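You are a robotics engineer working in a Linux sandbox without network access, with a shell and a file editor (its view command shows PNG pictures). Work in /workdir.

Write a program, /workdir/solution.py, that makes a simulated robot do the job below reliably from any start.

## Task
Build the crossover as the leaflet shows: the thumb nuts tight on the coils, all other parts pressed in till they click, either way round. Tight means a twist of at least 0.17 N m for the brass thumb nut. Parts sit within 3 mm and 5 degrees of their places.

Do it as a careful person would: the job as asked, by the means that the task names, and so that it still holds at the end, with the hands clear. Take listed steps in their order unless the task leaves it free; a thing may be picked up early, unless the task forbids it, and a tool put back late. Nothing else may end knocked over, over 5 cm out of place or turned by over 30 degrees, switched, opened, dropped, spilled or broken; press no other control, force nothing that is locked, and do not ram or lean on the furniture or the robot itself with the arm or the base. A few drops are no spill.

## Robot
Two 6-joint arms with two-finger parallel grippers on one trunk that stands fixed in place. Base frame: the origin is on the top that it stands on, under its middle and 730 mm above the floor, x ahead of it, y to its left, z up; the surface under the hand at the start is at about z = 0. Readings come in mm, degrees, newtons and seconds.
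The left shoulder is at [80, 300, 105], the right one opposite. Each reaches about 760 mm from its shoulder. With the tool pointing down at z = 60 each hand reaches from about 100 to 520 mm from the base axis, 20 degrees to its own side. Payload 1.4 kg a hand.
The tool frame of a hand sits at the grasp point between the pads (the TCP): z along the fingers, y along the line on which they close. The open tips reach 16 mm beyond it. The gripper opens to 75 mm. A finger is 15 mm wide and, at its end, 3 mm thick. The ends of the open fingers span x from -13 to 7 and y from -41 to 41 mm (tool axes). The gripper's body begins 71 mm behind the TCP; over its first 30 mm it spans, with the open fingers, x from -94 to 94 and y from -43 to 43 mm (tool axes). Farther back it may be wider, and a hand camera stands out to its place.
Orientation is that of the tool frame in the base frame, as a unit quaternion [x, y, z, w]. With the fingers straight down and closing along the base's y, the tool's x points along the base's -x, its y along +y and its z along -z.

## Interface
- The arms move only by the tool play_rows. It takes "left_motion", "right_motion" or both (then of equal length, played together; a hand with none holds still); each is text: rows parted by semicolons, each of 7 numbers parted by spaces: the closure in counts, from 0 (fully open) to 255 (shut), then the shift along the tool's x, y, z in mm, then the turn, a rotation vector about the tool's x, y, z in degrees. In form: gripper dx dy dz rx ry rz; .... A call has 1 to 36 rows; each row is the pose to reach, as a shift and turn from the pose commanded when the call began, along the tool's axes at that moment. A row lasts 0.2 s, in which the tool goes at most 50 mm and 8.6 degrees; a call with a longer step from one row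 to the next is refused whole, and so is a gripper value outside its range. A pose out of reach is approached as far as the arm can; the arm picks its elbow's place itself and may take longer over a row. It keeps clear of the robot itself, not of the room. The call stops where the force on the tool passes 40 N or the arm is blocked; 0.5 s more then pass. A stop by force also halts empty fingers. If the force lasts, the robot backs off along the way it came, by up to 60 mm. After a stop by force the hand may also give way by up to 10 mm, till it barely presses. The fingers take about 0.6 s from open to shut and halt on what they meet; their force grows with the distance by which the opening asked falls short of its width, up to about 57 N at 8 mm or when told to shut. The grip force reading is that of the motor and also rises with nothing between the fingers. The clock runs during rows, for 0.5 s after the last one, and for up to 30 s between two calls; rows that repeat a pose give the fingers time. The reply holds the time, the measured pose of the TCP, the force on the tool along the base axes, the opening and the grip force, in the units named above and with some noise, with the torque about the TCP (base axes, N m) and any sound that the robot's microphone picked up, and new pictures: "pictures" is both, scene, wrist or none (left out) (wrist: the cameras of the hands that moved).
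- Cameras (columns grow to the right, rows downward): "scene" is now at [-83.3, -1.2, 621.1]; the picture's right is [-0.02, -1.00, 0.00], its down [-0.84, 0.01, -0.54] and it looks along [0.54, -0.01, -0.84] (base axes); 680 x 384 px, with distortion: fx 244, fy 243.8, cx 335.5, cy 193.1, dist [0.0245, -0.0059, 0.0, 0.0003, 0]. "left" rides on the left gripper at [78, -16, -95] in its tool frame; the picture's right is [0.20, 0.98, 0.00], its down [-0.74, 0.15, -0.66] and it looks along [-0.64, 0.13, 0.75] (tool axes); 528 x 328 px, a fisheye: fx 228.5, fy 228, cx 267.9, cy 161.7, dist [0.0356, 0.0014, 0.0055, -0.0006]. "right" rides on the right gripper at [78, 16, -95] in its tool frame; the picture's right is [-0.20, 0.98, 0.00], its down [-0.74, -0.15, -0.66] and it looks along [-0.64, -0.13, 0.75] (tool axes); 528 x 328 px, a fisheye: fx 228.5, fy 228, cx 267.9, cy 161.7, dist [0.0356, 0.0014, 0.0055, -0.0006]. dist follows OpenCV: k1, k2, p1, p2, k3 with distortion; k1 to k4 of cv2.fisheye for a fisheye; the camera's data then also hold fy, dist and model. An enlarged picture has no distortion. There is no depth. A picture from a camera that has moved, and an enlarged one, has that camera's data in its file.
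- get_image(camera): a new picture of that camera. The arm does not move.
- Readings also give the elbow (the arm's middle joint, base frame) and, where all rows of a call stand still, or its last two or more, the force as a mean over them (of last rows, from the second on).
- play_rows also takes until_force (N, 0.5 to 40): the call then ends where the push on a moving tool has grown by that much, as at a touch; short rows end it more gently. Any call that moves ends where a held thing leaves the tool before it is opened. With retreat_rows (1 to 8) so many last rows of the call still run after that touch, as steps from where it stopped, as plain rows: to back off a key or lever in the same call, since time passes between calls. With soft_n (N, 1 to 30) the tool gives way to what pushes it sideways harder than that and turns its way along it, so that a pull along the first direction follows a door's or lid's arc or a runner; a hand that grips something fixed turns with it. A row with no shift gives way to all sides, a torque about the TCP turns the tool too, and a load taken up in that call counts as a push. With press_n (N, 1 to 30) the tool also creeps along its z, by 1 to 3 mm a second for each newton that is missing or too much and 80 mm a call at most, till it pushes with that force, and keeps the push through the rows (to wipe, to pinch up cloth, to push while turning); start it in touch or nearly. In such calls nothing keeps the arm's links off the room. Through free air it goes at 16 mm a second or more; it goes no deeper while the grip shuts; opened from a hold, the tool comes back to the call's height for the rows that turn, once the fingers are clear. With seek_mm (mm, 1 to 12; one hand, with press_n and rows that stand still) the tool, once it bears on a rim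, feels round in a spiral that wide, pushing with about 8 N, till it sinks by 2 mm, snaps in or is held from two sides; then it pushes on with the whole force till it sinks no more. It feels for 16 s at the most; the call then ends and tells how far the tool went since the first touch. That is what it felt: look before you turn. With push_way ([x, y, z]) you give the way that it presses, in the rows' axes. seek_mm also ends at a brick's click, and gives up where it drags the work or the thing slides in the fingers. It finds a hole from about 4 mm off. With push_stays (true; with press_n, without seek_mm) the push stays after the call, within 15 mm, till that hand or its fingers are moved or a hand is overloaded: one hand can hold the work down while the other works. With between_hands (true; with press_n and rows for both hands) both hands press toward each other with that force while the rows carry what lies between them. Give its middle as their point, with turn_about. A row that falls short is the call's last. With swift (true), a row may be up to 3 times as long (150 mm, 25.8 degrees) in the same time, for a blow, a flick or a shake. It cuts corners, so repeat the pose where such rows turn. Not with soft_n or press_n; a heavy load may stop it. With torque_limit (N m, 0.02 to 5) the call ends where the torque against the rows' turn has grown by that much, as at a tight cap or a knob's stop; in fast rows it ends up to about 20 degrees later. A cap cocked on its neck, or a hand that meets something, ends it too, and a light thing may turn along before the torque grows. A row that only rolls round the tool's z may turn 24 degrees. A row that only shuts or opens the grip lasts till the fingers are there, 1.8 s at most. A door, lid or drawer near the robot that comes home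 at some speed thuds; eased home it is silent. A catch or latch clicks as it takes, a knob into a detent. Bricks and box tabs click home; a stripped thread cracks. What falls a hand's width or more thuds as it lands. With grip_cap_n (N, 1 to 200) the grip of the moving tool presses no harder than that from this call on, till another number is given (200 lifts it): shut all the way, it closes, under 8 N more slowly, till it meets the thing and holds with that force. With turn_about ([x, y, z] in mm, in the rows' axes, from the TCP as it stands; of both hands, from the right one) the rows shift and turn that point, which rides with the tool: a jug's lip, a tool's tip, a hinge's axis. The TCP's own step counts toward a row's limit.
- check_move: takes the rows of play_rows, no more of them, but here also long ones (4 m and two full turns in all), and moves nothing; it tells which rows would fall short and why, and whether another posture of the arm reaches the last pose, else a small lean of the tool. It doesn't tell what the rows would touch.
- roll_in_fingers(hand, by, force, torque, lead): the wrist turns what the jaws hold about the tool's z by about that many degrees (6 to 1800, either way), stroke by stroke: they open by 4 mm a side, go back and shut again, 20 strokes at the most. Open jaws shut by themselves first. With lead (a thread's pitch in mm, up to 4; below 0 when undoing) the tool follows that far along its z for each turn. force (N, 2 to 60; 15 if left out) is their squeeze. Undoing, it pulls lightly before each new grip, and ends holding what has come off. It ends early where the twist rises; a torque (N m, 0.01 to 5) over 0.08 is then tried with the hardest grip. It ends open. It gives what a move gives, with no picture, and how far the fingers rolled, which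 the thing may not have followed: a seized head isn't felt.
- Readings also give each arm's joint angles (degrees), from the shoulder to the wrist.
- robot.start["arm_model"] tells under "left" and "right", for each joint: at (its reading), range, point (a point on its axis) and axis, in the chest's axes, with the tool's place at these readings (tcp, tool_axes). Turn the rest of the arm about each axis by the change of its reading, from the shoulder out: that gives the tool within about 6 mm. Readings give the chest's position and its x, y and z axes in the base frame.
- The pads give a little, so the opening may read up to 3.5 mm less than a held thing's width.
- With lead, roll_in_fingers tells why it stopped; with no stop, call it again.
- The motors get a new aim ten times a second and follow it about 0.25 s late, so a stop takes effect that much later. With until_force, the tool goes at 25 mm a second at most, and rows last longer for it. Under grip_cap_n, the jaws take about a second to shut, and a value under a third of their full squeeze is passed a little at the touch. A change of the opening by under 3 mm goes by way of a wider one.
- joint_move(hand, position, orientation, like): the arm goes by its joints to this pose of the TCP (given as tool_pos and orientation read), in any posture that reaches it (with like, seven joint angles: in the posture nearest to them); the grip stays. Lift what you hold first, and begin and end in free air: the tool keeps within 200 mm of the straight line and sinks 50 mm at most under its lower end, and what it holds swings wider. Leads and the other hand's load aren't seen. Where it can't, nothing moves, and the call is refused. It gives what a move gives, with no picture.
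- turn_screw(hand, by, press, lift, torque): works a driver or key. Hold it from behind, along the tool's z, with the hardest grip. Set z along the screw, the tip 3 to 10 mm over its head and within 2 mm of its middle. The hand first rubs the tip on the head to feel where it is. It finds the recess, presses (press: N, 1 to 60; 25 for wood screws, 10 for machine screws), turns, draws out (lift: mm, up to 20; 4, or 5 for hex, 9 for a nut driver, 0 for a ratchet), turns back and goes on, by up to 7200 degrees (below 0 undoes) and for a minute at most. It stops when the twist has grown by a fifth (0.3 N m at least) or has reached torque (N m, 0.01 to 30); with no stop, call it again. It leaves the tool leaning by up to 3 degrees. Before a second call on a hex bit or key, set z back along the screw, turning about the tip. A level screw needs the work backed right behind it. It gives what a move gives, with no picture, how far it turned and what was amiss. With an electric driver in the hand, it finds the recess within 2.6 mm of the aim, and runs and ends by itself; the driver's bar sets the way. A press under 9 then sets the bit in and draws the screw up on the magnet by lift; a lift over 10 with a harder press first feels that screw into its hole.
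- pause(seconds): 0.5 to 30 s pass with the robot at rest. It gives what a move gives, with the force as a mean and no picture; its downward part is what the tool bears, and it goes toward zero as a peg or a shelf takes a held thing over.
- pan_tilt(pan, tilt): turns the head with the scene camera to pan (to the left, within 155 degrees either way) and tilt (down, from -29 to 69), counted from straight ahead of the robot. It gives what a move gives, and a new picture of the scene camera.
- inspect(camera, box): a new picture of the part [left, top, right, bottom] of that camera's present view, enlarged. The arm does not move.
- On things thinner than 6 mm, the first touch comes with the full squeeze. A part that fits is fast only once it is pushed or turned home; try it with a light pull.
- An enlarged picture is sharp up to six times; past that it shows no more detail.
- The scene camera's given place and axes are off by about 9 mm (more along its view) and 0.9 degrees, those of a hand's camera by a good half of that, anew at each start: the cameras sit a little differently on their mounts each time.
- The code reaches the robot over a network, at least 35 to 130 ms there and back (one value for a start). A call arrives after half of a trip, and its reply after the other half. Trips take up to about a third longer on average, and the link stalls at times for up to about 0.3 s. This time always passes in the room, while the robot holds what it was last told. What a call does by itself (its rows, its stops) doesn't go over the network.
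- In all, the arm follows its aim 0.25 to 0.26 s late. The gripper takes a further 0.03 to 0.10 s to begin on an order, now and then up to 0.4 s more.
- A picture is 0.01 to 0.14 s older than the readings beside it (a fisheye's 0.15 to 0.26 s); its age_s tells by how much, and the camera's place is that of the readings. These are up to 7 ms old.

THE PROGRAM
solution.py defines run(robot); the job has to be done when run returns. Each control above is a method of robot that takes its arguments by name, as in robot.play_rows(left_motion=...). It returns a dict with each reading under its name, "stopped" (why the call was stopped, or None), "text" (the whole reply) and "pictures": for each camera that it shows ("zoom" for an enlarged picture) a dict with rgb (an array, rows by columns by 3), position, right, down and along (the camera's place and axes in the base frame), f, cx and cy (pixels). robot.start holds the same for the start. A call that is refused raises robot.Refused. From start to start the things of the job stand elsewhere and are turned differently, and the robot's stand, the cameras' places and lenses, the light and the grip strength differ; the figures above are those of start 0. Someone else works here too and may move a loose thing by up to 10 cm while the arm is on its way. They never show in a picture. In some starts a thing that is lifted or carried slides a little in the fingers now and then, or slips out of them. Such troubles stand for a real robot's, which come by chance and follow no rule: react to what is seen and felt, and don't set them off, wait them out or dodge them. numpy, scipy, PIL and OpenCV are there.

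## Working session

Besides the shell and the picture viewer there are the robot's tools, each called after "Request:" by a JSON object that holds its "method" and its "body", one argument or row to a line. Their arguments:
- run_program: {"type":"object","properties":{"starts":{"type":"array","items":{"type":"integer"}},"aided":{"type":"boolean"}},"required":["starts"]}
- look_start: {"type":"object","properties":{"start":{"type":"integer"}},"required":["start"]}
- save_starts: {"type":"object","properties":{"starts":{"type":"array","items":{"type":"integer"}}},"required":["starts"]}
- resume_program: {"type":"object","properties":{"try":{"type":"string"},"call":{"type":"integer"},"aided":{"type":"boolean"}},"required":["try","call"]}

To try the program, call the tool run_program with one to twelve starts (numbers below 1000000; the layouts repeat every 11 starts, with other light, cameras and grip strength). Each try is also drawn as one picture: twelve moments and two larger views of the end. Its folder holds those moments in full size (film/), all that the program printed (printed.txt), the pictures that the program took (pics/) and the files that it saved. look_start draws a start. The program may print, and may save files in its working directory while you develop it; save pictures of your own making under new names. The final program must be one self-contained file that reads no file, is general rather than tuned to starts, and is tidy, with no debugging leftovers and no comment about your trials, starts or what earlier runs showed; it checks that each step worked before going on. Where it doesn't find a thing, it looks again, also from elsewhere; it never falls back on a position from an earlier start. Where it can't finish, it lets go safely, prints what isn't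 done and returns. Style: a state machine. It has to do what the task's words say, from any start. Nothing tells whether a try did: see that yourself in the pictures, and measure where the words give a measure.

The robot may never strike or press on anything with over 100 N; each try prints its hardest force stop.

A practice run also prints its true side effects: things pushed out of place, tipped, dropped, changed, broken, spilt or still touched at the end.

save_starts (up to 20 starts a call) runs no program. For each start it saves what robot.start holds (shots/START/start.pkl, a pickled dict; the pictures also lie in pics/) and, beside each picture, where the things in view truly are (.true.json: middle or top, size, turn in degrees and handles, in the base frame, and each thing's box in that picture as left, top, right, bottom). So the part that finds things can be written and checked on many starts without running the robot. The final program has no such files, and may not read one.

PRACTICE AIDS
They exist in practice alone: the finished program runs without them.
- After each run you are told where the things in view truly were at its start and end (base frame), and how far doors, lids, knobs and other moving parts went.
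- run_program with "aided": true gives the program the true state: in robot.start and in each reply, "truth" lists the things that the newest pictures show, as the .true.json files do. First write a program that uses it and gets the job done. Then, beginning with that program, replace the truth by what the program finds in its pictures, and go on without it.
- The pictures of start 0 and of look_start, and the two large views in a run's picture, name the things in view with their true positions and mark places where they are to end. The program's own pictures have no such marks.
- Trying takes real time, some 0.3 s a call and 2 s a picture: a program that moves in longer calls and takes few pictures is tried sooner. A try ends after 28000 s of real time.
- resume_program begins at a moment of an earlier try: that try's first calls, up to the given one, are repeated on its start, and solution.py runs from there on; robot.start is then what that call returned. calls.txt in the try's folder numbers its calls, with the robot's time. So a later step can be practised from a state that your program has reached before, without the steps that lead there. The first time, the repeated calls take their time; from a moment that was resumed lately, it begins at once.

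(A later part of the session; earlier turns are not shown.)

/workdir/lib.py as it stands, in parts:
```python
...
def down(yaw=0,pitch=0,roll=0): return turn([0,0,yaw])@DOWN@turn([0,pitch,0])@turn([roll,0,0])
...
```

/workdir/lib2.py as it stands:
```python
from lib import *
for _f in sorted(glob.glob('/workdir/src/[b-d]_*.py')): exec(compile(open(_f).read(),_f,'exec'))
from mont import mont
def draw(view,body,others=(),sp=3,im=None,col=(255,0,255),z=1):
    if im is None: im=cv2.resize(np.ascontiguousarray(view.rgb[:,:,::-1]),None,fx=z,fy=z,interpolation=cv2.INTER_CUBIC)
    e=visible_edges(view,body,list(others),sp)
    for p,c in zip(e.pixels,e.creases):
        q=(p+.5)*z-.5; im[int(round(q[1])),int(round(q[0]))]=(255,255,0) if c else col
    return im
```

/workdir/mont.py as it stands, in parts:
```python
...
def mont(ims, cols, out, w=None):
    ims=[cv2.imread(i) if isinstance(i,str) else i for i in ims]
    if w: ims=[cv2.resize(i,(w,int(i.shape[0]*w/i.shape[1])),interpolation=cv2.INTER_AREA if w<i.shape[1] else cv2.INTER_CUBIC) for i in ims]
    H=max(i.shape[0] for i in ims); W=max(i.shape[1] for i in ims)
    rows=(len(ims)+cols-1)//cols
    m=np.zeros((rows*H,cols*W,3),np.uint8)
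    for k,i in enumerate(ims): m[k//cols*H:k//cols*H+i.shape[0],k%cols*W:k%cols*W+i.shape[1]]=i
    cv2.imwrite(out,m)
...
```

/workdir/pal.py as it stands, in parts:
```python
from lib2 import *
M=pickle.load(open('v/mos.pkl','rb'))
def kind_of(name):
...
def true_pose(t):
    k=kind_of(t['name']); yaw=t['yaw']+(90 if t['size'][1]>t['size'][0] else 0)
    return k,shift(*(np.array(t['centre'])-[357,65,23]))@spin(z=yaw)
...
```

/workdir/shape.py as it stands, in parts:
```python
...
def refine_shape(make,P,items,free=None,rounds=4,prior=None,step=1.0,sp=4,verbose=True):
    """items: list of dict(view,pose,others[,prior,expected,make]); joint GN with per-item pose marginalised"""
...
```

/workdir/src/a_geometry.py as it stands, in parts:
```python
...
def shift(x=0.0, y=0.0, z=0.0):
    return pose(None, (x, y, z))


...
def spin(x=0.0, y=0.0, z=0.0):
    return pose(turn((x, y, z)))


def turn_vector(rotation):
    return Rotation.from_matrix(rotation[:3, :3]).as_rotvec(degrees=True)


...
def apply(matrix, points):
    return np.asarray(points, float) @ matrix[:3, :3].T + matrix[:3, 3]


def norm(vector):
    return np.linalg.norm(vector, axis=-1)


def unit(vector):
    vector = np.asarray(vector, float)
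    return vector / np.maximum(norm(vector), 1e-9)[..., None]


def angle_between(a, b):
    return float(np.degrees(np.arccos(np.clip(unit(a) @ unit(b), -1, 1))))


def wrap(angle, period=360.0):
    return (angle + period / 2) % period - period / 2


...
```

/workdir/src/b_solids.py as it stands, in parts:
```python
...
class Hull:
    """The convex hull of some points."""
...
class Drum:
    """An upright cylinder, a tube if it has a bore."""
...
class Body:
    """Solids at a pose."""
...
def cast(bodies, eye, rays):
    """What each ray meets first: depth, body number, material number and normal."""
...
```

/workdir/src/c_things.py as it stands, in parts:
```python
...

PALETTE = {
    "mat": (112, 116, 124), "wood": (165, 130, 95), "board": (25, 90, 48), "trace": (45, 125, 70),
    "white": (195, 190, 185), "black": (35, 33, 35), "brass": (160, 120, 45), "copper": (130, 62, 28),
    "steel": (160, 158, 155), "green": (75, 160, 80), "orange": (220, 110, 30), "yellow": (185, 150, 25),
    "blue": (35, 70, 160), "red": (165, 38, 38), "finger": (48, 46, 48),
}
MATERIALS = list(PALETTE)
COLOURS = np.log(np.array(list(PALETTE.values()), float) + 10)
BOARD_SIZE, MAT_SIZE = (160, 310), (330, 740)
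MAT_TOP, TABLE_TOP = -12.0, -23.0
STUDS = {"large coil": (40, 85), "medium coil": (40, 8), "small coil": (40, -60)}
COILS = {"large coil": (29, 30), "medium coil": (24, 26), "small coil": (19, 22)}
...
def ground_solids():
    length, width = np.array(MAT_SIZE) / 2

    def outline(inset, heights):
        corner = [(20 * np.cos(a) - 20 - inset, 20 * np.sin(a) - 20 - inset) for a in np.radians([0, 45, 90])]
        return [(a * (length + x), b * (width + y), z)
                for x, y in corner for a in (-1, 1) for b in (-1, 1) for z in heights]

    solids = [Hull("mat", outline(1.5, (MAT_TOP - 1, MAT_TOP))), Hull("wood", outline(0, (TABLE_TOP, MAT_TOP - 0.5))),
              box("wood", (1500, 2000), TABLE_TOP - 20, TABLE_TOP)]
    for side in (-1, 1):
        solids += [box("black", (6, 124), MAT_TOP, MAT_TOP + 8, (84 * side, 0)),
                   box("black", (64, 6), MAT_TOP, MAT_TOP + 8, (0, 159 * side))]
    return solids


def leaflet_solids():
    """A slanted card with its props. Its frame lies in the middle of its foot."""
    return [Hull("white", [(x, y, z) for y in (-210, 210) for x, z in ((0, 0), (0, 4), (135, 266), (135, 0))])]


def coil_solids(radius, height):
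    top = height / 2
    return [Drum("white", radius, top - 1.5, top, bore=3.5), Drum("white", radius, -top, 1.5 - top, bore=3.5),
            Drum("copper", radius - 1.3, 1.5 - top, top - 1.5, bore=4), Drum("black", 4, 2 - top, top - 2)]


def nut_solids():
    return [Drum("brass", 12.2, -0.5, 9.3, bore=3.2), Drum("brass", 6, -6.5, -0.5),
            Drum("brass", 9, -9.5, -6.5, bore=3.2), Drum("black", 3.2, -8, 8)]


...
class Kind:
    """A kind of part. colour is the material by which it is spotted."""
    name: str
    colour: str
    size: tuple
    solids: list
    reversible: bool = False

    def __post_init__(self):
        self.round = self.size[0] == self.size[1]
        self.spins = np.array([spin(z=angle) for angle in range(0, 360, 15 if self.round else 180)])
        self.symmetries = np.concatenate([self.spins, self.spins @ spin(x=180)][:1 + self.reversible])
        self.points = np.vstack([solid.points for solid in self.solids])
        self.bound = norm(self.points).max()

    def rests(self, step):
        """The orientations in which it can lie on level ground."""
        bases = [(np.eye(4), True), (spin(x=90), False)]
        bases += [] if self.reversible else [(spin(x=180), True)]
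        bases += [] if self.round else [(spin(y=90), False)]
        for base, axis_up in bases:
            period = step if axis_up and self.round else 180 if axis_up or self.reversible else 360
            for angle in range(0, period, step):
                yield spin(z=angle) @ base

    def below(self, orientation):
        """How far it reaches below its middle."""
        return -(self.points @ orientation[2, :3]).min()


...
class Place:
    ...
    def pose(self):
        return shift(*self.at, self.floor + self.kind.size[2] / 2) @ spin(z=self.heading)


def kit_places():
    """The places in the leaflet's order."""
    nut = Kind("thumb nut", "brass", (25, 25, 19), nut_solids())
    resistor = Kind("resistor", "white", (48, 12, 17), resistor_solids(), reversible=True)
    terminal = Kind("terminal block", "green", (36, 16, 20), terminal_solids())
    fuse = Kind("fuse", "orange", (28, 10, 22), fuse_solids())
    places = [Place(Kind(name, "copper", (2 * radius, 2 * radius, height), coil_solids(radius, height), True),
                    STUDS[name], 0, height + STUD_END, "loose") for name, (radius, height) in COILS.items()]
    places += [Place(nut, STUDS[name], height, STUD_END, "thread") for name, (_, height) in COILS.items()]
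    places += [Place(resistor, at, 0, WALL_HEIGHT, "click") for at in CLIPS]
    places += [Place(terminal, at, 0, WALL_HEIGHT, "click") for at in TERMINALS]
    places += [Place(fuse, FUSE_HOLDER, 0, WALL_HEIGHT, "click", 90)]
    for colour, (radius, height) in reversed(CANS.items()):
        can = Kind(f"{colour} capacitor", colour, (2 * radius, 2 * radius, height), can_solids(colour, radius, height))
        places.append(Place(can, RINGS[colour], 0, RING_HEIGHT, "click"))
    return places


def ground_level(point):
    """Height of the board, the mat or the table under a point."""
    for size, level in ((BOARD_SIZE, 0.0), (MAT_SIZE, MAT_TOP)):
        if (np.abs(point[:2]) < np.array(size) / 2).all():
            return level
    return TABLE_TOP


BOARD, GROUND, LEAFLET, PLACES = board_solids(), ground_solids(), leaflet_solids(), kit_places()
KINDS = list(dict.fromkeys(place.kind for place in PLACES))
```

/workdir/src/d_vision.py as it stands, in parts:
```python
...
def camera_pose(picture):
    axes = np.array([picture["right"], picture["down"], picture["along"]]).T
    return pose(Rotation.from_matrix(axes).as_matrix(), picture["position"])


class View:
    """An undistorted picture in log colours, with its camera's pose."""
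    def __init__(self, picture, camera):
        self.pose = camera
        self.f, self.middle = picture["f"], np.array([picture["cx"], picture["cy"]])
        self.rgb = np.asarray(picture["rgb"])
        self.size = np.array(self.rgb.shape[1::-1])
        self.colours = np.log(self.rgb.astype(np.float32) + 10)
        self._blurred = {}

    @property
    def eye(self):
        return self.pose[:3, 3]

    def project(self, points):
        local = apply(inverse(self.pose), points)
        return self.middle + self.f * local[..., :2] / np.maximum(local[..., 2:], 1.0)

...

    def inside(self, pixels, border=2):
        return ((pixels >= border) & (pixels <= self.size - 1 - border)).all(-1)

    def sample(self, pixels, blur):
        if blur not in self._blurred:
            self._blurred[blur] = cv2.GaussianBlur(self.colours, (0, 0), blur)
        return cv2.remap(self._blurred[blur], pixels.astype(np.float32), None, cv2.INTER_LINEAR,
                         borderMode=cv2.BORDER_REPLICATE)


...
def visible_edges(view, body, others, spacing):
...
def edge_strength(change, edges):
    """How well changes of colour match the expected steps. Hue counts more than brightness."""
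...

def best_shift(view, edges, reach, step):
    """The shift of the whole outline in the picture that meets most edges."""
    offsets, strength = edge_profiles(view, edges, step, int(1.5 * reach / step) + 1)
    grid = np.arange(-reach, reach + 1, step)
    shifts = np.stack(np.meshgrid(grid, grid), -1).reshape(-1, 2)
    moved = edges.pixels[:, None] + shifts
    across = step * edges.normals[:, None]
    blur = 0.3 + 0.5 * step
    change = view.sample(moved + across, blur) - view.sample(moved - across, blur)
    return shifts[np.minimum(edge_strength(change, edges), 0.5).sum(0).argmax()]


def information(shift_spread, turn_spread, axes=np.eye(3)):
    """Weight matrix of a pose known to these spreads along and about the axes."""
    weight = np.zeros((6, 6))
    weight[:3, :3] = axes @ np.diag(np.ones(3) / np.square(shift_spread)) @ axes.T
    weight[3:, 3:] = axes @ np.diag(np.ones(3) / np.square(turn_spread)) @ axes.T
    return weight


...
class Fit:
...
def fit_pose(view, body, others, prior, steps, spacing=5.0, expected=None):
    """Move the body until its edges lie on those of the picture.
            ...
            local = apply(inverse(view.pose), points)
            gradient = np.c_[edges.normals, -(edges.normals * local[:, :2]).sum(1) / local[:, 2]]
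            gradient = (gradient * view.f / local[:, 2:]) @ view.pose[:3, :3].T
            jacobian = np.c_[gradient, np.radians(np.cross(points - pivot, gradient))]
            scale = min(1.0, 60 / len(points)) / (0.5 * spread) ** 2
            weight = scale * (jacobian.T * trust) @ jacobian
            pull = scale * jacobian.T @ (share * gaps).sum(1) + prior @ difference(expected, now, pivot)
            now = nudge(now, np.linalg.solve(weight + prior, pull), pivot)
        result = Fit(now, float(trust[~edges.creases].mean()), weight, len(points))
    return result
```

View /workdir/v/m.png

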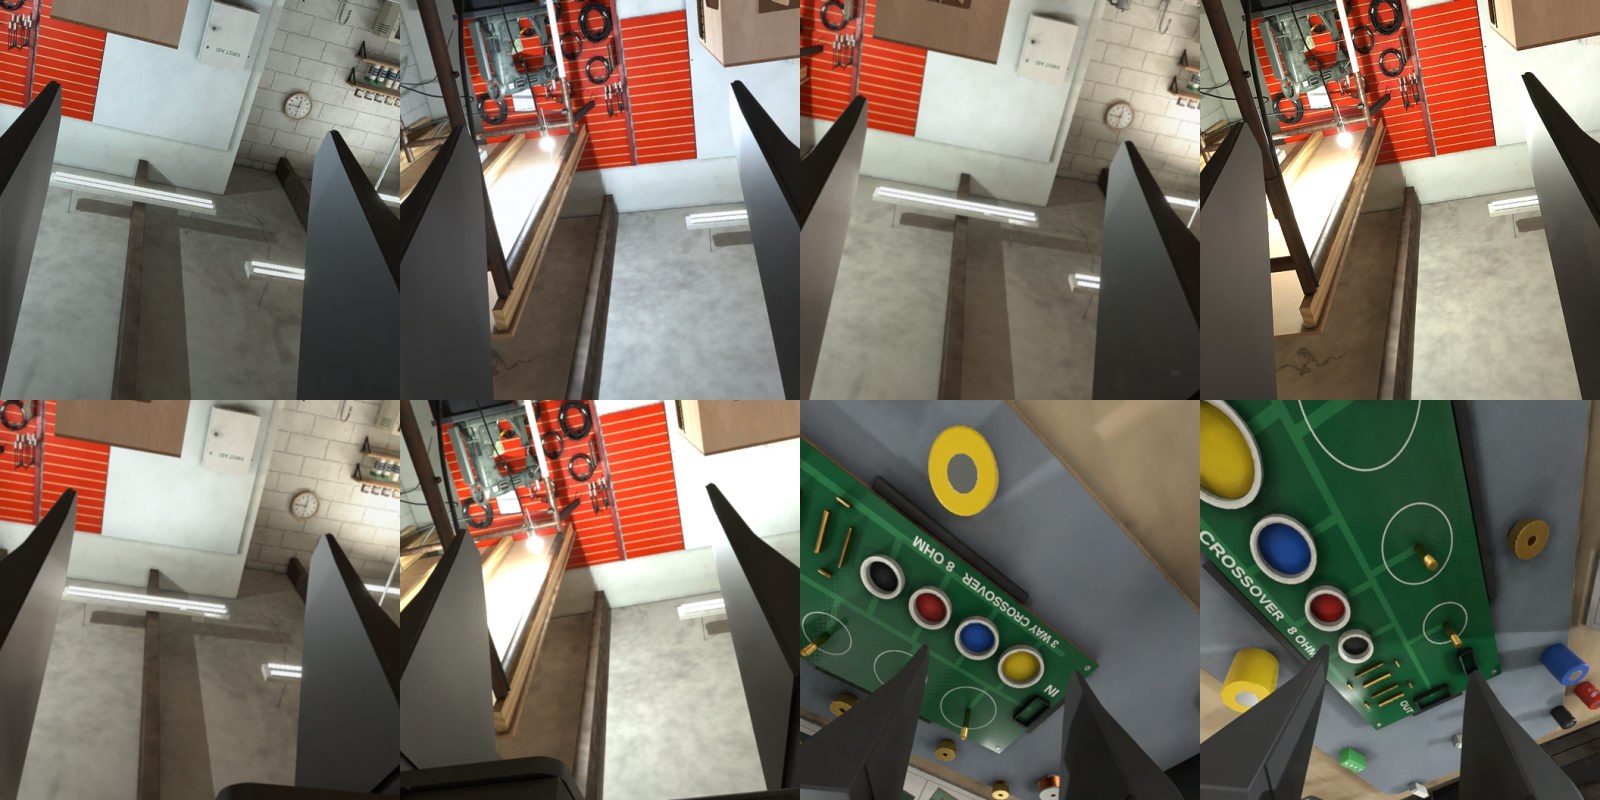

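```bash
cd /workdir && python - <<'E'
import re
s=open('src/c_things.py').read()
a=s.index('PALETTE = {'); b=s.index('MATERIALS =')
s=s[:a]+'''PALETTE = {
    "mat": (113, 117, 125), "wood": (134, 113, 90), "board": (36, 80, 54), "white": (200, 195, 188),
    "black": (37, 36, 36), "brass": (120, 92, 40), "copper": (124, 64, 30), "green": (71, 136, 75),
    "orange": (200, 106, 40), "yellow": (161, 131, 33), "blue": (46, 71, 128), "red": (135, 43, 38),
    "trace": (52, 112, 72), "steel": (140, 141, 142), "finger": (50, 49, 51),
}
'''+s[b:]
s=s.replace('''    """A kind of part. colour is the material by which it is spotted."""
    name: str
    colour: str
''','''    """A kind of part. A reversible one may go in upside down."""
    name: str
''')
s=s.replace('Kind("thumb nut", "brass",','Kind("thumb nut",').replace('Kind("resistor", "white",','Kind("resistor",').replace('Kind("terminal block", "green",','Kind("terminal block",').replace('Kind("fuse", "orange",','Kind("fuse",').replace('Kind(name, "copper",','Kind(name,').replace('capacitor", colour, (2','capacitor", (2')
s=s.replace('''        self.bound = norm(self.points).max()
''','''        self.bound = norm(self.points).max()
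        self.colours = sorted({MATERIALS.index(solid.material) for solid in self.solids
                               if solid.material not in ("steel", "bore")})
''').replace('Drum("black", 4, 2 - top, top - 2)','Drum("bore", 4, 2 - top, top - 2)').replace('Drum("black", 3.2, -8, 8)','Drum("bore", 3.2, -8, 8)').replace('"finger": (50, 49, 51),','"finger": (50, 49, 51), "bore": (62, 56, 46),')
open('src/c_things.py','w').write(s)
s=open('src/d_vision.py').read()
a=s.index('def best_shift'); b=s.index('def information')
s=s[:a]+'''def best_shift(view, edges, reach, step):
    """The shift of the whole outline in the picture that meets most edges, and how well."""
    grid = step * np.arange(-int(reach / step), int(reach / step) + 1)
    shifts = np.stack(np.meshgrid(grid, grid), -1).reshape(-1, 2)
    moved = edges.pixels[:, None] + shifts
    across = step * edges.normals[:, None]
    blur = 0.3 + 0.5 * step
    change = view.sample(moved + across, blur) - view.sample(moved - across, blur)
    merit = (np.minimum(edge_strength(change, edges), 0.5) - 0.12).sum(0)
    return shifts[merit.argmax()], merit.max()


'''+s[b:]
s=s.replace('''    def inside(self''','''    def scale(self, point):
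        """Pixels to the mm at a point."""
        return self.f / norm(point - self.eye)

    def slide(self, matrix, pixels, level=None):
        """The pose moved by so many pixels, to a given height or at its present one."""
        ray = self.rays(self.project(matrix[:3, 3]) + pixels)
        level = matrix[2, 3] if level is None else level
        return pose(matrix[:3, :3], self.eye + ray * (level - self.eye[2]) / ray[2])

    def inside(self''')
s=s.replace('''        if blur not in self._blurred:''','''        blur = round(blur * 4) / 4
        if blur not in self._blurred:''')
s=s.replace('''        return cv2.remap(self._blurred[blur], pixels.astype(np.float32), None, cv2.INTER_LINEAR,
                         borderMode=cv2.BORDER_REPLICATE)
''','''        return cv2.remap(self._blurred[blur], pixels.astype(np.float32), None, cv2.INTER_LINEAR,
                         borderMode=cv2.BORDER_REPLICATE) - self.light
''').replace('''        self._blurred = {}
''','''        self.light = np.zeros(3, np.float32)
        self._blurred = {}
''')
s=s.replace("result = Fit(now, float(trust[~edges.creases].mean()), weight, len(points))","plain = trust[~edges.creases]\n        result = Fit(now, plain.sum() / max(len(plain), 1), weight, len(plain))")
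open('src/d_vision.py','w').write(s)
E
cat > src/e_finding.py <<'E'


# ----------------------------------------------------------------------------
# Finding parts: colours tell where to look, outlines what lies there and how.
# ----------------------------------------------------------------------------

@dataclass(eq=False)
class Part:
    kind: Kind
    pose: np.ndarray
    score: float = 0.0
    support: float = 0.0
    colour: float = 0.0

    @property
    def solids(self):
        return self.kind.solids

    @property
    def position(self):
        return self.pose[:3, 3]

    @property
    def convincing(self):
        return self.support > 0.55 and self.colour > 0.3


def colour_costs(colours):
    """How unlike each material the colours are. Shade and gloss change brightness and saturation."""
    lights = COLOURS.mean(1)
    hues = COLOURS - lights[:, None]
    saturations = norm(hues)
    light = colours.mean(-1, keepdims=True)
    hue = colours - light
    along = hue @ unit(hues).T
    across = (hue ** 2).sum(-1, keepdims=True) - along ** 2
    return (((along - saturations) / (0.045 + 0.2 * saturations)) ** 2
            + across / (0.045 + 0.03 * saturations) ** 2 + ((light - lights) / 0.42) ** 2)


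def pixel_grid(low, high, step):
    return np.stack(np.meshgrid(np.arange(low[0], high[0], step), np.arange(low[1], high[1], step)), -1)


def near(view, bodies, point, radius):
    """The bodies, cut down to the solids that can show around a point."""
    way = unit(point - view.eye)
    spread = radius / norm(point - view.eye)
    chosen = []
    for body in bodies:
        ways = apply(body.pose, [solid.centre for solid in body.solids]) - view.eye
        bounds = np.array([solid.bound for solid in body.solids])
        keep = norm(np.cross(ways, way)) < bounds + spread * (norm(ways) + bounds)
        if keep.any():
            chosen.append(Body(list(itertools.compress(body.solids, keep)), body.pose))
    return chosen


class Finder:
    """Looks for loose parts in one view, given the bodies that are known to be there."""

    def __init__(self, view, known, around):
        self.view, self.known = view, list(known)
        self.cell = 2.0 * view.scale(around)
        self.grid = pixel_grid((0, 0), view.size, self.cell)
        rays = view.rays(self.grid).reshape(-1, 3)
        depth, _, expected, _ = cast(self.known, view.eye, rays)
        points = view.eye + rays * np.minimum(depth, 1e4)[:, None]
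        self.expected = expected.reshape(self.grid.shape[:2])
        view.light = np.zeros(3, np.float32)
        colours = view.sample(self.grid, 0.3 * self.cell).reshape(-1, 3)
        plain = (np.isin(expected, [MATERIALS.index(name) for name in ("mat", "wood", "board")])
                 & (np.abs(points[:, :2]) < np.array(MAT_SIZE) / 2 + (60, 0)).all(1))
        if plain.sum() > 50:
            view.light = np.median(colours[plain] - COLOURS[expected[plain]], axis=0).astype(np.float32)
        likeness = np.exp(-0.5 * colour_costs(colours - view.light))
        likeness[:, MATERIALS.index("trace"):] = 0
        likeness /= likeness.sum(1, keepdims=True) + 1e-3
        likeness[np.arange(len(expected)), expected] = 0
        self.likeness = likeness.reshape(*self.grid.shape[:2], -1).astype(np.float32)

    def spots(self, kind):
        """Points on the table at which the kind's colours gather, the strongest first."""
        size = min(kind.size) / 2.0
        heap = cv2.GaussianBlur(self.likeness[..., kind.colours].sum(-1), (0, 0), 0.4 * size)
        peaks = (heap == ndimage.maximum_filter(heap, int(kind.bound * 0.8) | 1)) & (heap > 0.25)
        rays = self.view.rays(self.grid[peaks][np.argsort(-heap[peaks])])
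        rays = rays[rays[:, 2] < -0.15]
        points = self.view.eye + rays * ((MAT_TOP + kind.size[2] / 2 - self.view.eye[2]) / rays[:, 2:])
        return points[((points[:, :2] > WORK_LOW) & (points[:, :2] < WORK_HIGH)).all(1)]

    def find(self, kind, count, around=None, radius=np.inf):
        """Up to so many parts of a kind."""
        spots = self.spots(kind)
        if around is not None:
            spots = spots[norm((spots - around)[:, :2]) < radius]
        found = []
        for spot in spots[:count + 5]:
            if all(norm((spot - part.position)[:2]) > 0.7 * kind.bound for part in found):
                part = self.recognise(kind, spot)
                if part and part.convincing and all(
                        norm(part.position - other.position) > 0.8 * min(kind.size) for other in found):
                    found.append(part)
        found = sorted(found, key=lambda part: -part.score)[:count]
        for part in found:
            self.claim(part)
        return found

    def claim(self, part):
        """Count the part as known from now on."""
        self.known.append(part)
        rays = self.view.rays(self.grid).reshape(-1, 3)
        covered = (cast([part], self.view.eye, rays)[1] == 0).reshape(self.grid.shape[:2])
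        self.likeness[ndimage.binary_dilation(covered)] = 0

    def recognise(self, kind, spot):
        """The pose that best explains the picture around a spot."""
        view, scale = self.view, self.view.scale(spot)
        others = near(view, self.known, spot, 2 * kind.bound)
        guesses = []
        for rest in kind.rests(20):
            guess = self.lay(kind, pose(rest[:3, :3], spot), 0)
            edges = visible_edges(view, Body(kind.solids, guess), others, 0.16 * kind.bound * scale)
            if len(edges.points) >= 10:
                pixels, merit = best_shift(view, edges, 0.4 * kind.bound * scale, 0.07 * kind.bound * scale)
                guesses.append((merit, self.lay(kind, guess, pixels)))
        guesses.sort(key=lambda guess: -guess[0])
        parts, ups = [], []
        for _, guess in guesses:
            if len(parts) < 4 and all(norm(guess[2, :3] - up[2, :3]) > 0.5 or guess[:3, 2] @ up[:3, 2] < 0 for up in ups):
                ups.append(guess)
                parts.append(self.refine(kind, guess, others))
        return max(parts, key=lambda part: part.score, default=None)

    def lay(self, kind, matrix, pixels):
        """The pose moved by so many pixels and put down on the ground there."""
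        for level in (0.0, MAT_TOP, TABLE_TOP):
            laid = self.view.slide(matrix, pixels, level + kind.below(matrix))
            if ground_level(laid[:3, 3]) >= level:
                break
        return laid

    def refine(self, kind, guess, others):
        """Fit a part lying flat and, where the ground has a step, leaning."""
        view, scale = self.view, self.view.scale(guess[:3, 3])
        steps, spacing = scale * np.array([1.0, 0.6, 0.35]).clip(0.8 / scale), 0.08 * kind.bound * scale
        fits = [fit_pose(view, Body(kind.solids, guess), others, information((8, 8, 1.5), (1, 1, 20)), steps, spacing)]
        if not on_level_ground(guess[:3, 3], kind.bound + 8):
            leaning = guess
            for _ in range(2):
                fits.append(fit_pose(view, Body(kind.solids, leaning), others,
                                     information((8, 8, 5), (20, 20, 20)), (1.4 * steps[0], *steps), spacing))
                leaning = fits[-1].pose
        parts = [self.judge(kind, fit, spacing / scale, others) for fit in fits]
        parts[0].score *= 1.04
        return max(parts, key=lambda part: part.score)

    def judge(self, kind, fit, spacing, others):
        """Weigh the colours that a fitted part covers and the edges that it meets."""
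        view, scale = self.view, self.view.scale(fit.pose[:3, 3])
        corners = view.project(apply(fit.pose, kind.points))
        step = 0.06 * kind.bound * scale
        grid = pixel_grid(corners.min(0), corners.max(0), step).reshape(-1, 2)
        grid = grid[view.inside(grid)]
        rays = view.rays(grid)
        depth, _, material, _ = cast([Body(kind.solids, fit.pose)], view.eye, rays)
        behind, _, ground, _ = cast(others, view.eye, rays)
        seen = (depth < behind + 3) & (material >= 0)
        coloured = np.isin(material[seen], kind.colours)
        if coloured.sum() < 20:
            return Part(kind, fit.pose)
        costs = colour_costs(view.sample(grid[seen][None], 0.3 * step)[0])
        index = np.arange(seen.sum())
        agreement = np.clip((np.minimum(costs[index, ground[seen]], 10) - costs[index, material[seen]]) / 5, -1, 1)
        score = agreement.sum() * (step / scale) ** 2 + 6 * (fit.support - 0.4) * fit.count * spacing
        return Part(kind, fit.pose, score, fit.support, agreement[coloured].mean())
E
python - <<'E'
s=open('/workdir/src/c_things.py').read()
s=s.replace('''BOARD, GROUND, LEAFLET, PLACES =''','''def on_level_ground(point, radius):
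    levels = {ground_level(point + radius * np.array([a, b, 0])) for a in (-1, 1) for b in (-1, 1)}
    return len(levels) == 1 and 0.0 not in levels


BOARD, GROUND, LEAFLET, PLACES =''').replace('''STUDS = {''','''WORK_LOW, WORK_HIGH = np.array([-290, -420]), np.array([290, 400])
STUDS = {''',1)
open('/workdir/src/c_things.py','w').write(s)
E
sed -i 's/\[b-d\]_/[b-z]_/' lib2.py
cat > tleaf.py <<'E'
from shape import *
from pal import M
def make(p): return [Hull("white", [(x, y, z) for y in (-p['w'], p['w']) for x, z in ((0, 0), (0, p['h0']), (p['run'], p['h']), (p['run'], 0))])]
P=dict(w=210,h0=3,run=135,h=266); items=[]; ims=[]
oth=[Body(GROUND,np.eye(4))]
for K,d in M.items():
    v=View(d['leaf'],d['pose']); S=make(P); best=[]
    for yaw in (-6,-3,0,3,6):
        g=shift(210,-20,-23)@spin(z=yaw); e=visible_edges(v,Body(S,g),oth,8); s,m=best_shift(v,e,70,2); best.append((m,v.slide(g,s)))
    g=max(best,key=lambda b:b[0])[1]
    f=fit_pose(v,Body(S,g),oth,information((30,30,.1),(.05,.05,5)),(3,2,1)); print(K,f.support.round(2),f.pose[:3,3],turn_vector(f.pose))
    items.append(dict(view=v,pose=f.pose,others=oth,prior=information((30,30,.1),(.05,.05,5))))
P=refine_shape(make,P,items,rounds=12,step=2,verbose=False)
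mont([draw(i['view'],Body(make(P),i['pose']),oth,1.5) for i in items[:6]],3,'v/m.png')
E
python tleaf.py
```

```text
11 0.89 [202.01 -58.22 -22.98] [ 0.01  0.02 -2.15]
12 0.87 [206.19 -14.   -22.99] [ 0.03  0.03 -4.39]
13 0.71 [197.74 -12.87 -23.01] [0.04 0.03 2.36]
14 0.94 [200.34  46.78 -23.  ] [ 0.04  0.05 -3.3 ]
15 0.64 [195.58 -49.15 -23.01] [0.03 0.02 1.96]
16 0.91 [200.88 -43.93 -22.98] [ 0.02  0.03 -4.26]
17 0.93 [191.96  36.46 -23.  ] [ 0.02  0.04 -0.62]
18 0.67 [201.37 -15.86 -23.  ] [ 0.04  0.03 -3.52]
19 0.77 [201.38   8.09 -23.01] [0.03 0.03 4.27]
20 0.94 [190.27  68.63 -23.  ] [ 0.04  0.06 -0.48]
21 0.91 [189.95 -25.44 -23.  ] [0.01 0.04 0.06]
{'w': 210.88, 'h0': 8.92, 'run': 141.67, 'h': 259.81}
```

View /workdir/v/m.png

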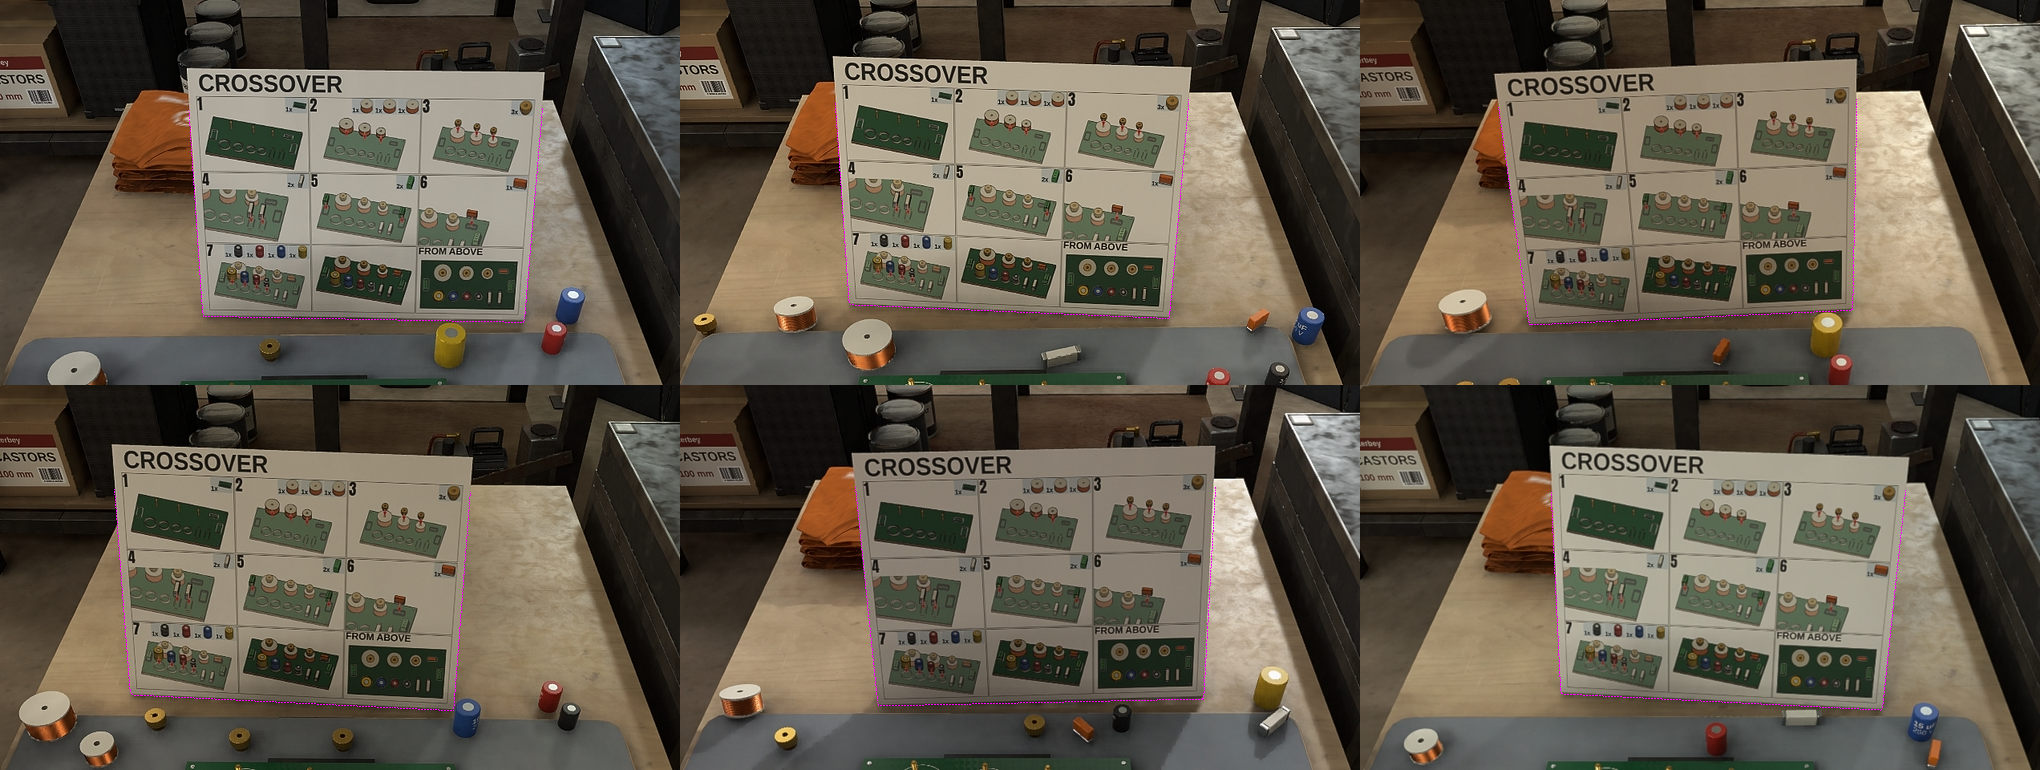

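```bash
cd /workdir && sed -i 's/for y in (-210, 210) for x, z in ((0, 0), (0, 4), (135, 266), (135, 0))/for y in (-211, 211) for x, z in ((0, 0), (0, 8), (146, 264), (146, 0))/; s/box("wood", (1500, 2000)/box("wood", (4000, 4000)/' src/c_things.py && cat > tdet.py <<'E'
from pal import *
Ks=[int(a) for a in sys.argv[1:]] or list(M)
for K in Ks:
    d=M[K]; oth=[Body(GROUND,np.eye(4))]
    v=View(d['leaf'],d['pose']); best=[]
    for yaw in (-6,-3,0,3,6):
        g=shift(210,-20,-23)@spin(z=yaw); e=visible_edges(v,Body(LEAFLET,g),oth,8); s,m=best_shift(v,e,70,2); best.append((m,v.slide(g,s)))
    f=fit_pose(v,Body(LEAFLET,max(best,key=lambda b:b[0])[1]),oth,information((30,30,.1),(.05,.05,5)),(3,2,1))
    d['leaflet']=f.pose
    v=View(d['pic'],d['pose']); t0=time.time()
    F=Finder(v,[Body(BOARD,np.eye(4)),oth[0],Body(LEAFLET,f.pose)],np.zeros(3)); t1=time.time(); parts=[]
    for k in sorted(KINDS,key=lambda k:-np.prod(k.size)):
        parts+=F.find(k,sum(p.kind is k for p in PLACES))
    print('==',K,'leaf',f.support.round(2),f.pose[:2,3],'time',round(t1-t0,1),round(time.time()-t1,1),len(parts),'min sup/col',min(p.support for p in parts).round(2),min(p.colour for p in parts).round(2))
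    for t in d['truth']:
        if 'tilt' not in t or 'board' in t['name']: continue
        k,P=true_pose(t); c=[p for p in parts if p.kind is k]
        p=min(c,key=lambda p:norm(p.position-P[:3,3]),default=None)
        if p is None or norm(p.position-P[:3,3])>15: print('  MISSED',t['name'],t['centre'],t['tilt'],p and (p.position+[357,65,23],p.support,p.colour)); continue
        tilt=angle_between(p.pose[:3,2],Z); e=p.position-P[:3,3]; dy=0 if k.round or t['tilt']>45 else wrap(np.degrees(np.arctan2(p.pose[1,0],p.pose[0,0])-np.arctan2(P[1,0],P[0,0])),180)
        if norm(e)>3.5 or abs(tilt-t['tilt'])>4 or abs(dy)>4 or p.support<.68 or p.colour<.55 or t['tilt']>45: print('  ',k.name,t['centre'],e.round(1),'tilt',t['tilt'],round(tilt),'dyaw',round(dy),'sup',round(p.support,2),'col',round(p.colour,2))
    d['parts']=[(p.kind.name,p.pose) for p in parts]
if len(Ks)==11: pickle.dump(M,open('v/mos.pkl','wb'))
E
python tdet.py
```

```text
== 11 leaf 0.9 [204.16 -58.19] time 0.5 20.1 15 min sup/col 0.75 0.38
   thumb nut [177.0, 25.0, 10.0] [ 3.5  0.4 -0.4] tilt 0 176 dyaw 0 sup 0.75 col 0.94
   thumb nut [484.0, 120.0, 21.0] [0.4 0.1 0.3] tilt 0 90 dyaw 0 sup 0.81 col 0.93
   terminal block [227.0, 68.0, 21.0] [-1.5 -0.2  5.1] tilt 0 1 dyaw 0 sup 0.9 col 1.0
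   terminal block [396.0, -250.0, 21.0] [-1.5  0.3  3.8] tilt 0 1 dyaw 0 sup 0.88 col 1.0
   fuse [195.0, -229.0, 22.0] [ 2.5 -3.2 -4.6] tilt 0 4 dyaw 0 sup 0.89 col 0.99
  MISSED red can capacitor [493.0, -226.0, 29.0] 0 (array([ 477.39, -220.34,   47.16]), np.float64(0.9194442152385102), np.float64(0.8279727279358753))
   black capacitor [323.0, -125.0, 26.0] [ 0.8 -0.5 -0. ] tilt 0 0 dyaw 0 sup 0.81 col 0.38
== 12 leaf 0.91 [208.08 -13.71] time 0.6 23.7 14 min sup/col 0.78 0.37
  MISSED medium copper coil [542.0, 319.0, 19.0] 16 (array([554.88, 325.92,   7.53]), np.float64(0.8594840087737174), np.float64(0.7708144438137013))
   small coil [171.0, 127.0, 16.0] [ 2.9  3.6 -4.2] tilt 17 155 dyaw 0 sup 0.98 col 0.96
   thumb nut [533.0, 432.0, 11.0] [ 2.6  2.1 -1.3] tilt 9 1 dyaw 0 sup 0.79 col 0.5
   resistor [220.0, 11.0, 20.0] [ 0.2 -0.2 -0.6] tilt 0 6 dyaw -1 sup 0.88 col 0.63
   resistor [465.0, -16.0, 20.0] [ 4.7 -0.  -4.5] tilt 0 2 dyaw 2 sup 0.89 col 0.37
   terminal block [168.0, -95.0, 10.0] [-1.1  0.   4.6] tilt 0 1 dyaw 0 sup 0.92 col 0.97
   fuse [518.0, -264.0, 22.0] [ 6.1 -3.  -4.5] tilt 0 4 dyaw 1 sup 0.84 col 0.47
  MISSED black can capacitor [424.0, -265.0, 26.0] 0 None
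== 13 leaf 0.79 [199.82 -12.72] time 0.7 20.5 14 min sup/col 0.74 0.63
   large coil [550.0, 341.0, 21.0] [ 4.9  2.6 -3.6] tilt 12 10 dyaw 0 sup 0.83 col 0.82
   thumb nut [414.0, 306.0, 21.0] [-1.3 -0.4  3.1] tilt 0 90 dyaw 0 sup 0.79 col 0.94
   resistor [316.0, -269.0, 20.0] [-2.1  1.3  2.5] tilt 0 7 dyaw -1 sup 0.85 col 0.63
   terminal block [162.0, 73.0, 10.0] [-1.  -0.1  4.2] tilt 0 1 dyaw 0 sup 0.92 col 0.86
   terminal block [232.0, -82.0, 21.0] [-1.2  0.   3.9] tilt 0 2 dyaw 0 sup 0.92 col 1.0
   fuse [471.0, 11.0, 22.0] [ 8.1  0.1 -7.3] tilt 0 4 dyaw 1 sup 0.93 col 0.93
  MISSED yellow can capacitor [486.0, -115.0, 34.0] 0 (array([ 474.19, -113.12,   48.99]), np.float64(0.8904798787332255), np.float64(0.8568407986926952))
  MISSED black can capacitor [289.0, -341.0, 15.0] 0 None
== 14 leaf 0.95 [202.21  47.08] time 0.5 16.3 15 min sup/col 0.74 0.58
   thumb nut [472.0, 41.0, 21.0] [0.2 0.1 0.5] tilt 0 90 dyaw 0 sup 0.81 col 0.89
   resistor [373.0, -201.0, 20.0] [-4.5  1.6  4.5] tilt 0 6 dyaw 0 sup 0.86 col 0.58
   terminal block [208.0, -11.0, 21.0] [-1.2 -0.1  4.9] tilt 0 1 dyaw 1 sup 0.91 col 0.95
   terminal block [220.0, -128.0, 21.0] [-1.1 -0.1  3.9] tilt 0 2 dyaw 0 sup 0.92 col 1.0
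   fuse [406.0, -151.0, 22.0] [ 4.9 -2.3 -4.4] tilt 0 4 dyaw 0 sup 0.93 col 0.96
== 15 leaf 0.74 [197.76 -48.73] time 0.4 17.5 14 min sup/col 0.59 0.41
  MISSED medium copper coil [532.0, 392.0, 21.0] 22 (array([546.69, 401.84,   8.07]), np.float64(0.5885426607280274), np.float64(0.7691482181543767))
  MISSED ceramic resistor [496.0, -270.0, 20.0] 0 (array([256.45,  20.15,   7.46]), np.float64(0.8957945030559273), np.float64(0.7984357298463745))
   resistor [249.0, 19.0, 20.0] [  7.5   1.1 -12.5] tilt 0 4 dyaw 3 sup 0.9 col 0.8
   terminal block [287.0, -277.0, 21.0] [-5.1  3.  10.5] tilt 0 2 dyaw 0 sup 0.91 col 0.99
   terminal block [169.0, -11.0, 10.0] [-1.7 -0.3  6.5] tilt 0 2 dyaw 0 sup 0.9 col 0.61
   fuse [480.0, -37.0, 22.0] [ 7.  -0.8 -5.4] tilt 0 4 dyaw -1 sup 0.94 col 0.97
   yellow capacitor [552.0, -277.0, 23.0] [ 0.7 -0.8  0.8] tilt 0 1 dyaw 0 sup 0.73 col 0.41
== 16 leaf 0.91 [203.19 -43.82] time 0.4 14.5 14 min sup/col 0.74 0.71
   thumb nut [233.0, 169.0, 21.0] [ 4.4  2.7 -1.2] tilt 0 179 dyaw 0 sup 0.74 col 0.9
   resistor [509.0, -81.0, 20.0] [ 7.9 -1.1 -7.1] tilt 0 90 dyaw 0 sup 0.89 col 0.71
   resistor [393.0, -151.0, 20.0] [ 2.5 -0.9 -2.7] tilt 0 4 dyaw 2 sup 0.86 col 0.71
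  MISSED green terminal block [174.0, 139.0, 16.0] 21 (array([168.26, 136.3 ,  32.1 ]), np.float64(0.9141526568105962), np.float64(0.9505573742954646))
  MISSED black can capacitor [178.0, -119.0, 15.0] 0 None
== 17 leaf 0.94 [194.05  36.76] time 0.5 17.5 14 min sup/col 0.71 0.52
   thumb nut [242.0, 75.0, 21.0] [0.7 0.6 0.8] tilt 0 89 dyaw 0 sup 0.71 col 0.87
   thumb nut [155.0, 87.0, 10.0] [ 3.2  1.3 -0.7] tilt 0 177 dyaw 0 sup 0.77 col 0.95
   resistor [547.0, -172.0, 9.0] [ 1.6 -1.2 -0.6] tilt 180 4 dyaw 0 sup 0.74 col 0.52
   resistor [180.0, -15.0, 16.0] [ 2.4 -0.3 -9.1] tilt 18 6 dyaw -1 sup 0.87 col 0.9
   terminal block [296.0, -333.0, 8.0] [-6.1  4.2 10.5] tilt 90 175 dyaw 0 sup 0.89 col 0.98
   fuse [197.0, -239.0, 22.0] [ 4.2 -4.5 -7.8] tilt 0 4 dyaw -1 sup 0.93 col 0.98
  MISSED black can capacitor [268.0, -247.0, 26.0] 0 None
== 18 leaf 0.78 [203.27 -15.7 ] time 0.4 13.6 14 min sup/col 0.75 0.46
   thumb nut [567.0, 323.0, 10.0] [ 0.   0.2 -1.4] tilt 180 179 dyaw 0 sup 0.75 col 0.71
   resistor [481.0, -233.0, 20.0] [-2.5  0.6  1.6] tilt 0 6 dyaw -1 sup 0.86 col 0.52
   terminal block [230.0, -7.0, 21.0] [-1.5 -0.   5.1] tilt 0 1 dyaw 0 sup 0.91 col 1.0
   fuse [174.0, -194.0, 5.0] [ 0.1 -1.1  0.4] tilt 90 90 dyaw 0 sup 0.91 col 0.98
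   red capacitor [550.0, -270.0, 18.0] [ 1.5 -1.  -0.1] tilt 0 2 dyaw 0 sup 0.84 col 0.46
  MISSED black can capacitor [158.0, -73.0, 15.0] 0 None
== 19 leaf 0.83 [203.64   8.3 ] time 0.4 13.7 13 min sup/col 0.71 0.6
   large coil [536.0, 355.0, 23.0] [ 5.4  3.3 -4.7] tilt 16 14 dyaw 0 sup 0.83 col 0.81
   thumb nut [165.0, 143.0, 10.0] [ 3.2  2.2 -0.4] tilt 0 177 dyaw 0 sup 0.78 col 0.94
   thumb nut [181.0, 39.0, 11.0] [-1.7 -1.   1.3] tilt 9 1 dyaw 0 sup 0.79 col 0.91
  MISSED ceramic resistor [568.0, -192.0, 9.0] 0 (array([ 230.21, -215.14,   22.97]), np.float64(0.845098243130241), np.float64(0.8482997223706975))
   terminal block [248.0, 179.0, 21.0] [-1.7 -0.7  5.5] tilt 0 1 dyaw 0 sup 0.88 col 1.0
   terminal block [247.0, 5.0, 21.0] [-2.8 -0.2  7.6] tilt 0 1 dyaw 0 sup 0.87 col 1.0
  MISSED orange blade fuse [549.0, -265.0, 5.0] 90 None
  MISSED yellow can capacitor [426.0, -327.0, 23.0] 0 (array([ 414.27, -320.09,   39.81]), np.float64(0.8783586614275901), np.float64(0.9704368698071969))
== 20 leaf 0.94 [192.37  69.1 ] time 0.5 15.8 14 min sup/col 0.77 0.62
   thumb nut [333.0, 368.0, 21.0] [-0.2  0.4  1.3] tilt 0 90 dyaw 0 sup 0.79 col 0.9
   resistor [491.0, 97.0, 20.0] [ 2.9  0.6 -2.4] tilt 0 5 dyaw -4 sup 0.91 col 0.62
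   resistor [235.0, -26.0, 20.0] [ 2.2 -0.  -3.7] tilt 0 3 dyaw 2 sup 0.88 col 0.75
   terminal block [246.0, -260.0, 21.0] [-1.2  0.2  3.8] tilt 0 2 dyaw -1 sup 0.93 col 1.0
   fuse [481.0, -86.0, 22.0] [ 5.1 -1.1 -3.5] tilt 0 6 dyaw -1 sup 0.94 col 0.99
   red capacitor [164.0, 25.0, 12.0] [ 0.2  0.5 -0. ] tilt 90 89 dyaw 0 sup 0.92 col 0.97
  MISSED black can capacitor [153.0, -260.0, 15.0] 0 None
== 21 leaf 0.92 [192.28 -25.2 ] time 0.4 15.0 14 min sup/col 0.67 0.73
   thumb nut [306.0, 299.0, 21.0] [0.7 0.7 0.3] tilt 0 91 dyaw 0 sup 0.76 col 0.91
   resistor [187.0, -53.0, 18.0] [-0.6 -0.4 -3.8] tilt 25 7 dyaw -1 sup 0.79 col 0.92
   terminal block [218.0, -334.0, 8.0] [-2.4  1.   5. ] tilt 90 92 dyaw 0 sup 0.67 col 0.98
   fuse [153.0, -105.0, 11.0] [ 2.4 -1.7 -5.7] tilt 0 3 dyaw 1 sup 0.93 col 1.0
   blue capacitor [542.0, -215.0, 15.0] [ 1.9 -1.3 -0.2] tilt 90 89 dyaw 0 sup 0.95 col 1.0
   red capacitor [289.0, -336.0, 18.0] [ 3.8 -4.9 -4.8] tilt 0 90 dyaw 0 sup 0.86 col 0.78
  MISSED black can capacitor [454.0, -299.0, 26.0] 0 None
```

```bash
cd /workdir && python - <<'E'
from pal import *
f=sorted(glob.glob('runs/006_start0/pics/*zoom.json'))[3]; j=json.load(open(f)); print({k:j[k] for k in j if k not in('truth',)})
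C=camera_pose(j); 
def ray(C,j,u,v): return C[:3,:3]@np.array([(u-j['cx'])/j['f'],(v-j['cy'])/j['f'],1])
a=ray(C,j,0,120*1.32); b=ray(C,j,528,300*1.32); print(C[:3,3],unit(np.cross(a,b)))
for z in (80,100,120,140):
    print(z,[C[:3,3]+r*(z-C[2,3])/r[2] for r in (a,b)])
d=M[11]; v=View(d['pic'],shift(357,65,23)@d['pose']); print(v.eye)
for px in ((352,120),(130,590),(0,690),(1665,143),(1560,0),(1990,150)):
  r=v.rays(np.array(px,float)); print(px,[(v.eye+r*(z-v.eye[2])/r[2]).round() for z in (0,80,120,160)])
cv2.imwrite('v/m.png',cv2.resize(cv2.imread('v/mos11.png'),None,fx=.5,fy=.5,interpolation=cv2.INTER_AREA))
E
```

```text
{'position': [300.0, 478.4, 185.2], 'right': [0.8925, 0.4509, 0.0018], 'down': [0.3391, -0.6738, 0.6565], 'along': [0.2973, -0.5855, -0.7542], 'f': 955.9, 'cx': 296.4, 'cy': 470.4, 'age_s': 0.234}
[300.  478.4 185.2] [-0.01 -0.89  0.46]
80 [array([290.21, 423.54,  80.  ]), array([363.67, 423.02,  80.  ])]
100 [array([292.07, 433.97, 100.  ]), array([351.56, 433.55, 100.  ])]
120 [array([293.93, 444.4 , 120.  ]), array([339.46, 444.08, 120.  ])]
140 [array([295.8 , 454.83, 140.  ]), array([327.35, 454.61, 140.  ])]
[-74.29   3.23 642.05]
(352, 120) [array([551., 531.,   0.]), array([473., 465.,  80.]), array([434., 433., 120.]), array([395., 400., 160.])]
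(130, 590) [array([201., 514.,   0.]), array([166., 450.,  80.]), array([149., 418., 120.]), array([132., 386., 160.])]
(0, 690) [array([149., 553.,   0.]), array([122., 484.,  80.]), array([108., 450., 120.]), array([ 94., 416., 160.])]
(1665, 143) [array([ 514., -419.,    0.]), array([ 441., -366.,   80.]), array([ 404., -340.,  120.]), array([ 368., -314.,  160.])]
(1560, 0) [array([ 671., -387.,    0.]), array([ 578., -338.,   80.]), array([ 532., -314.,  120.]), array([ 485., -290.,  160.])]
(1990, 150) [array([ 504., -649.,    0.]), array([ 432., -568.,   80.]), array([ 396., -527.,  120.]), array([ 360., -486.,  160.])]
```

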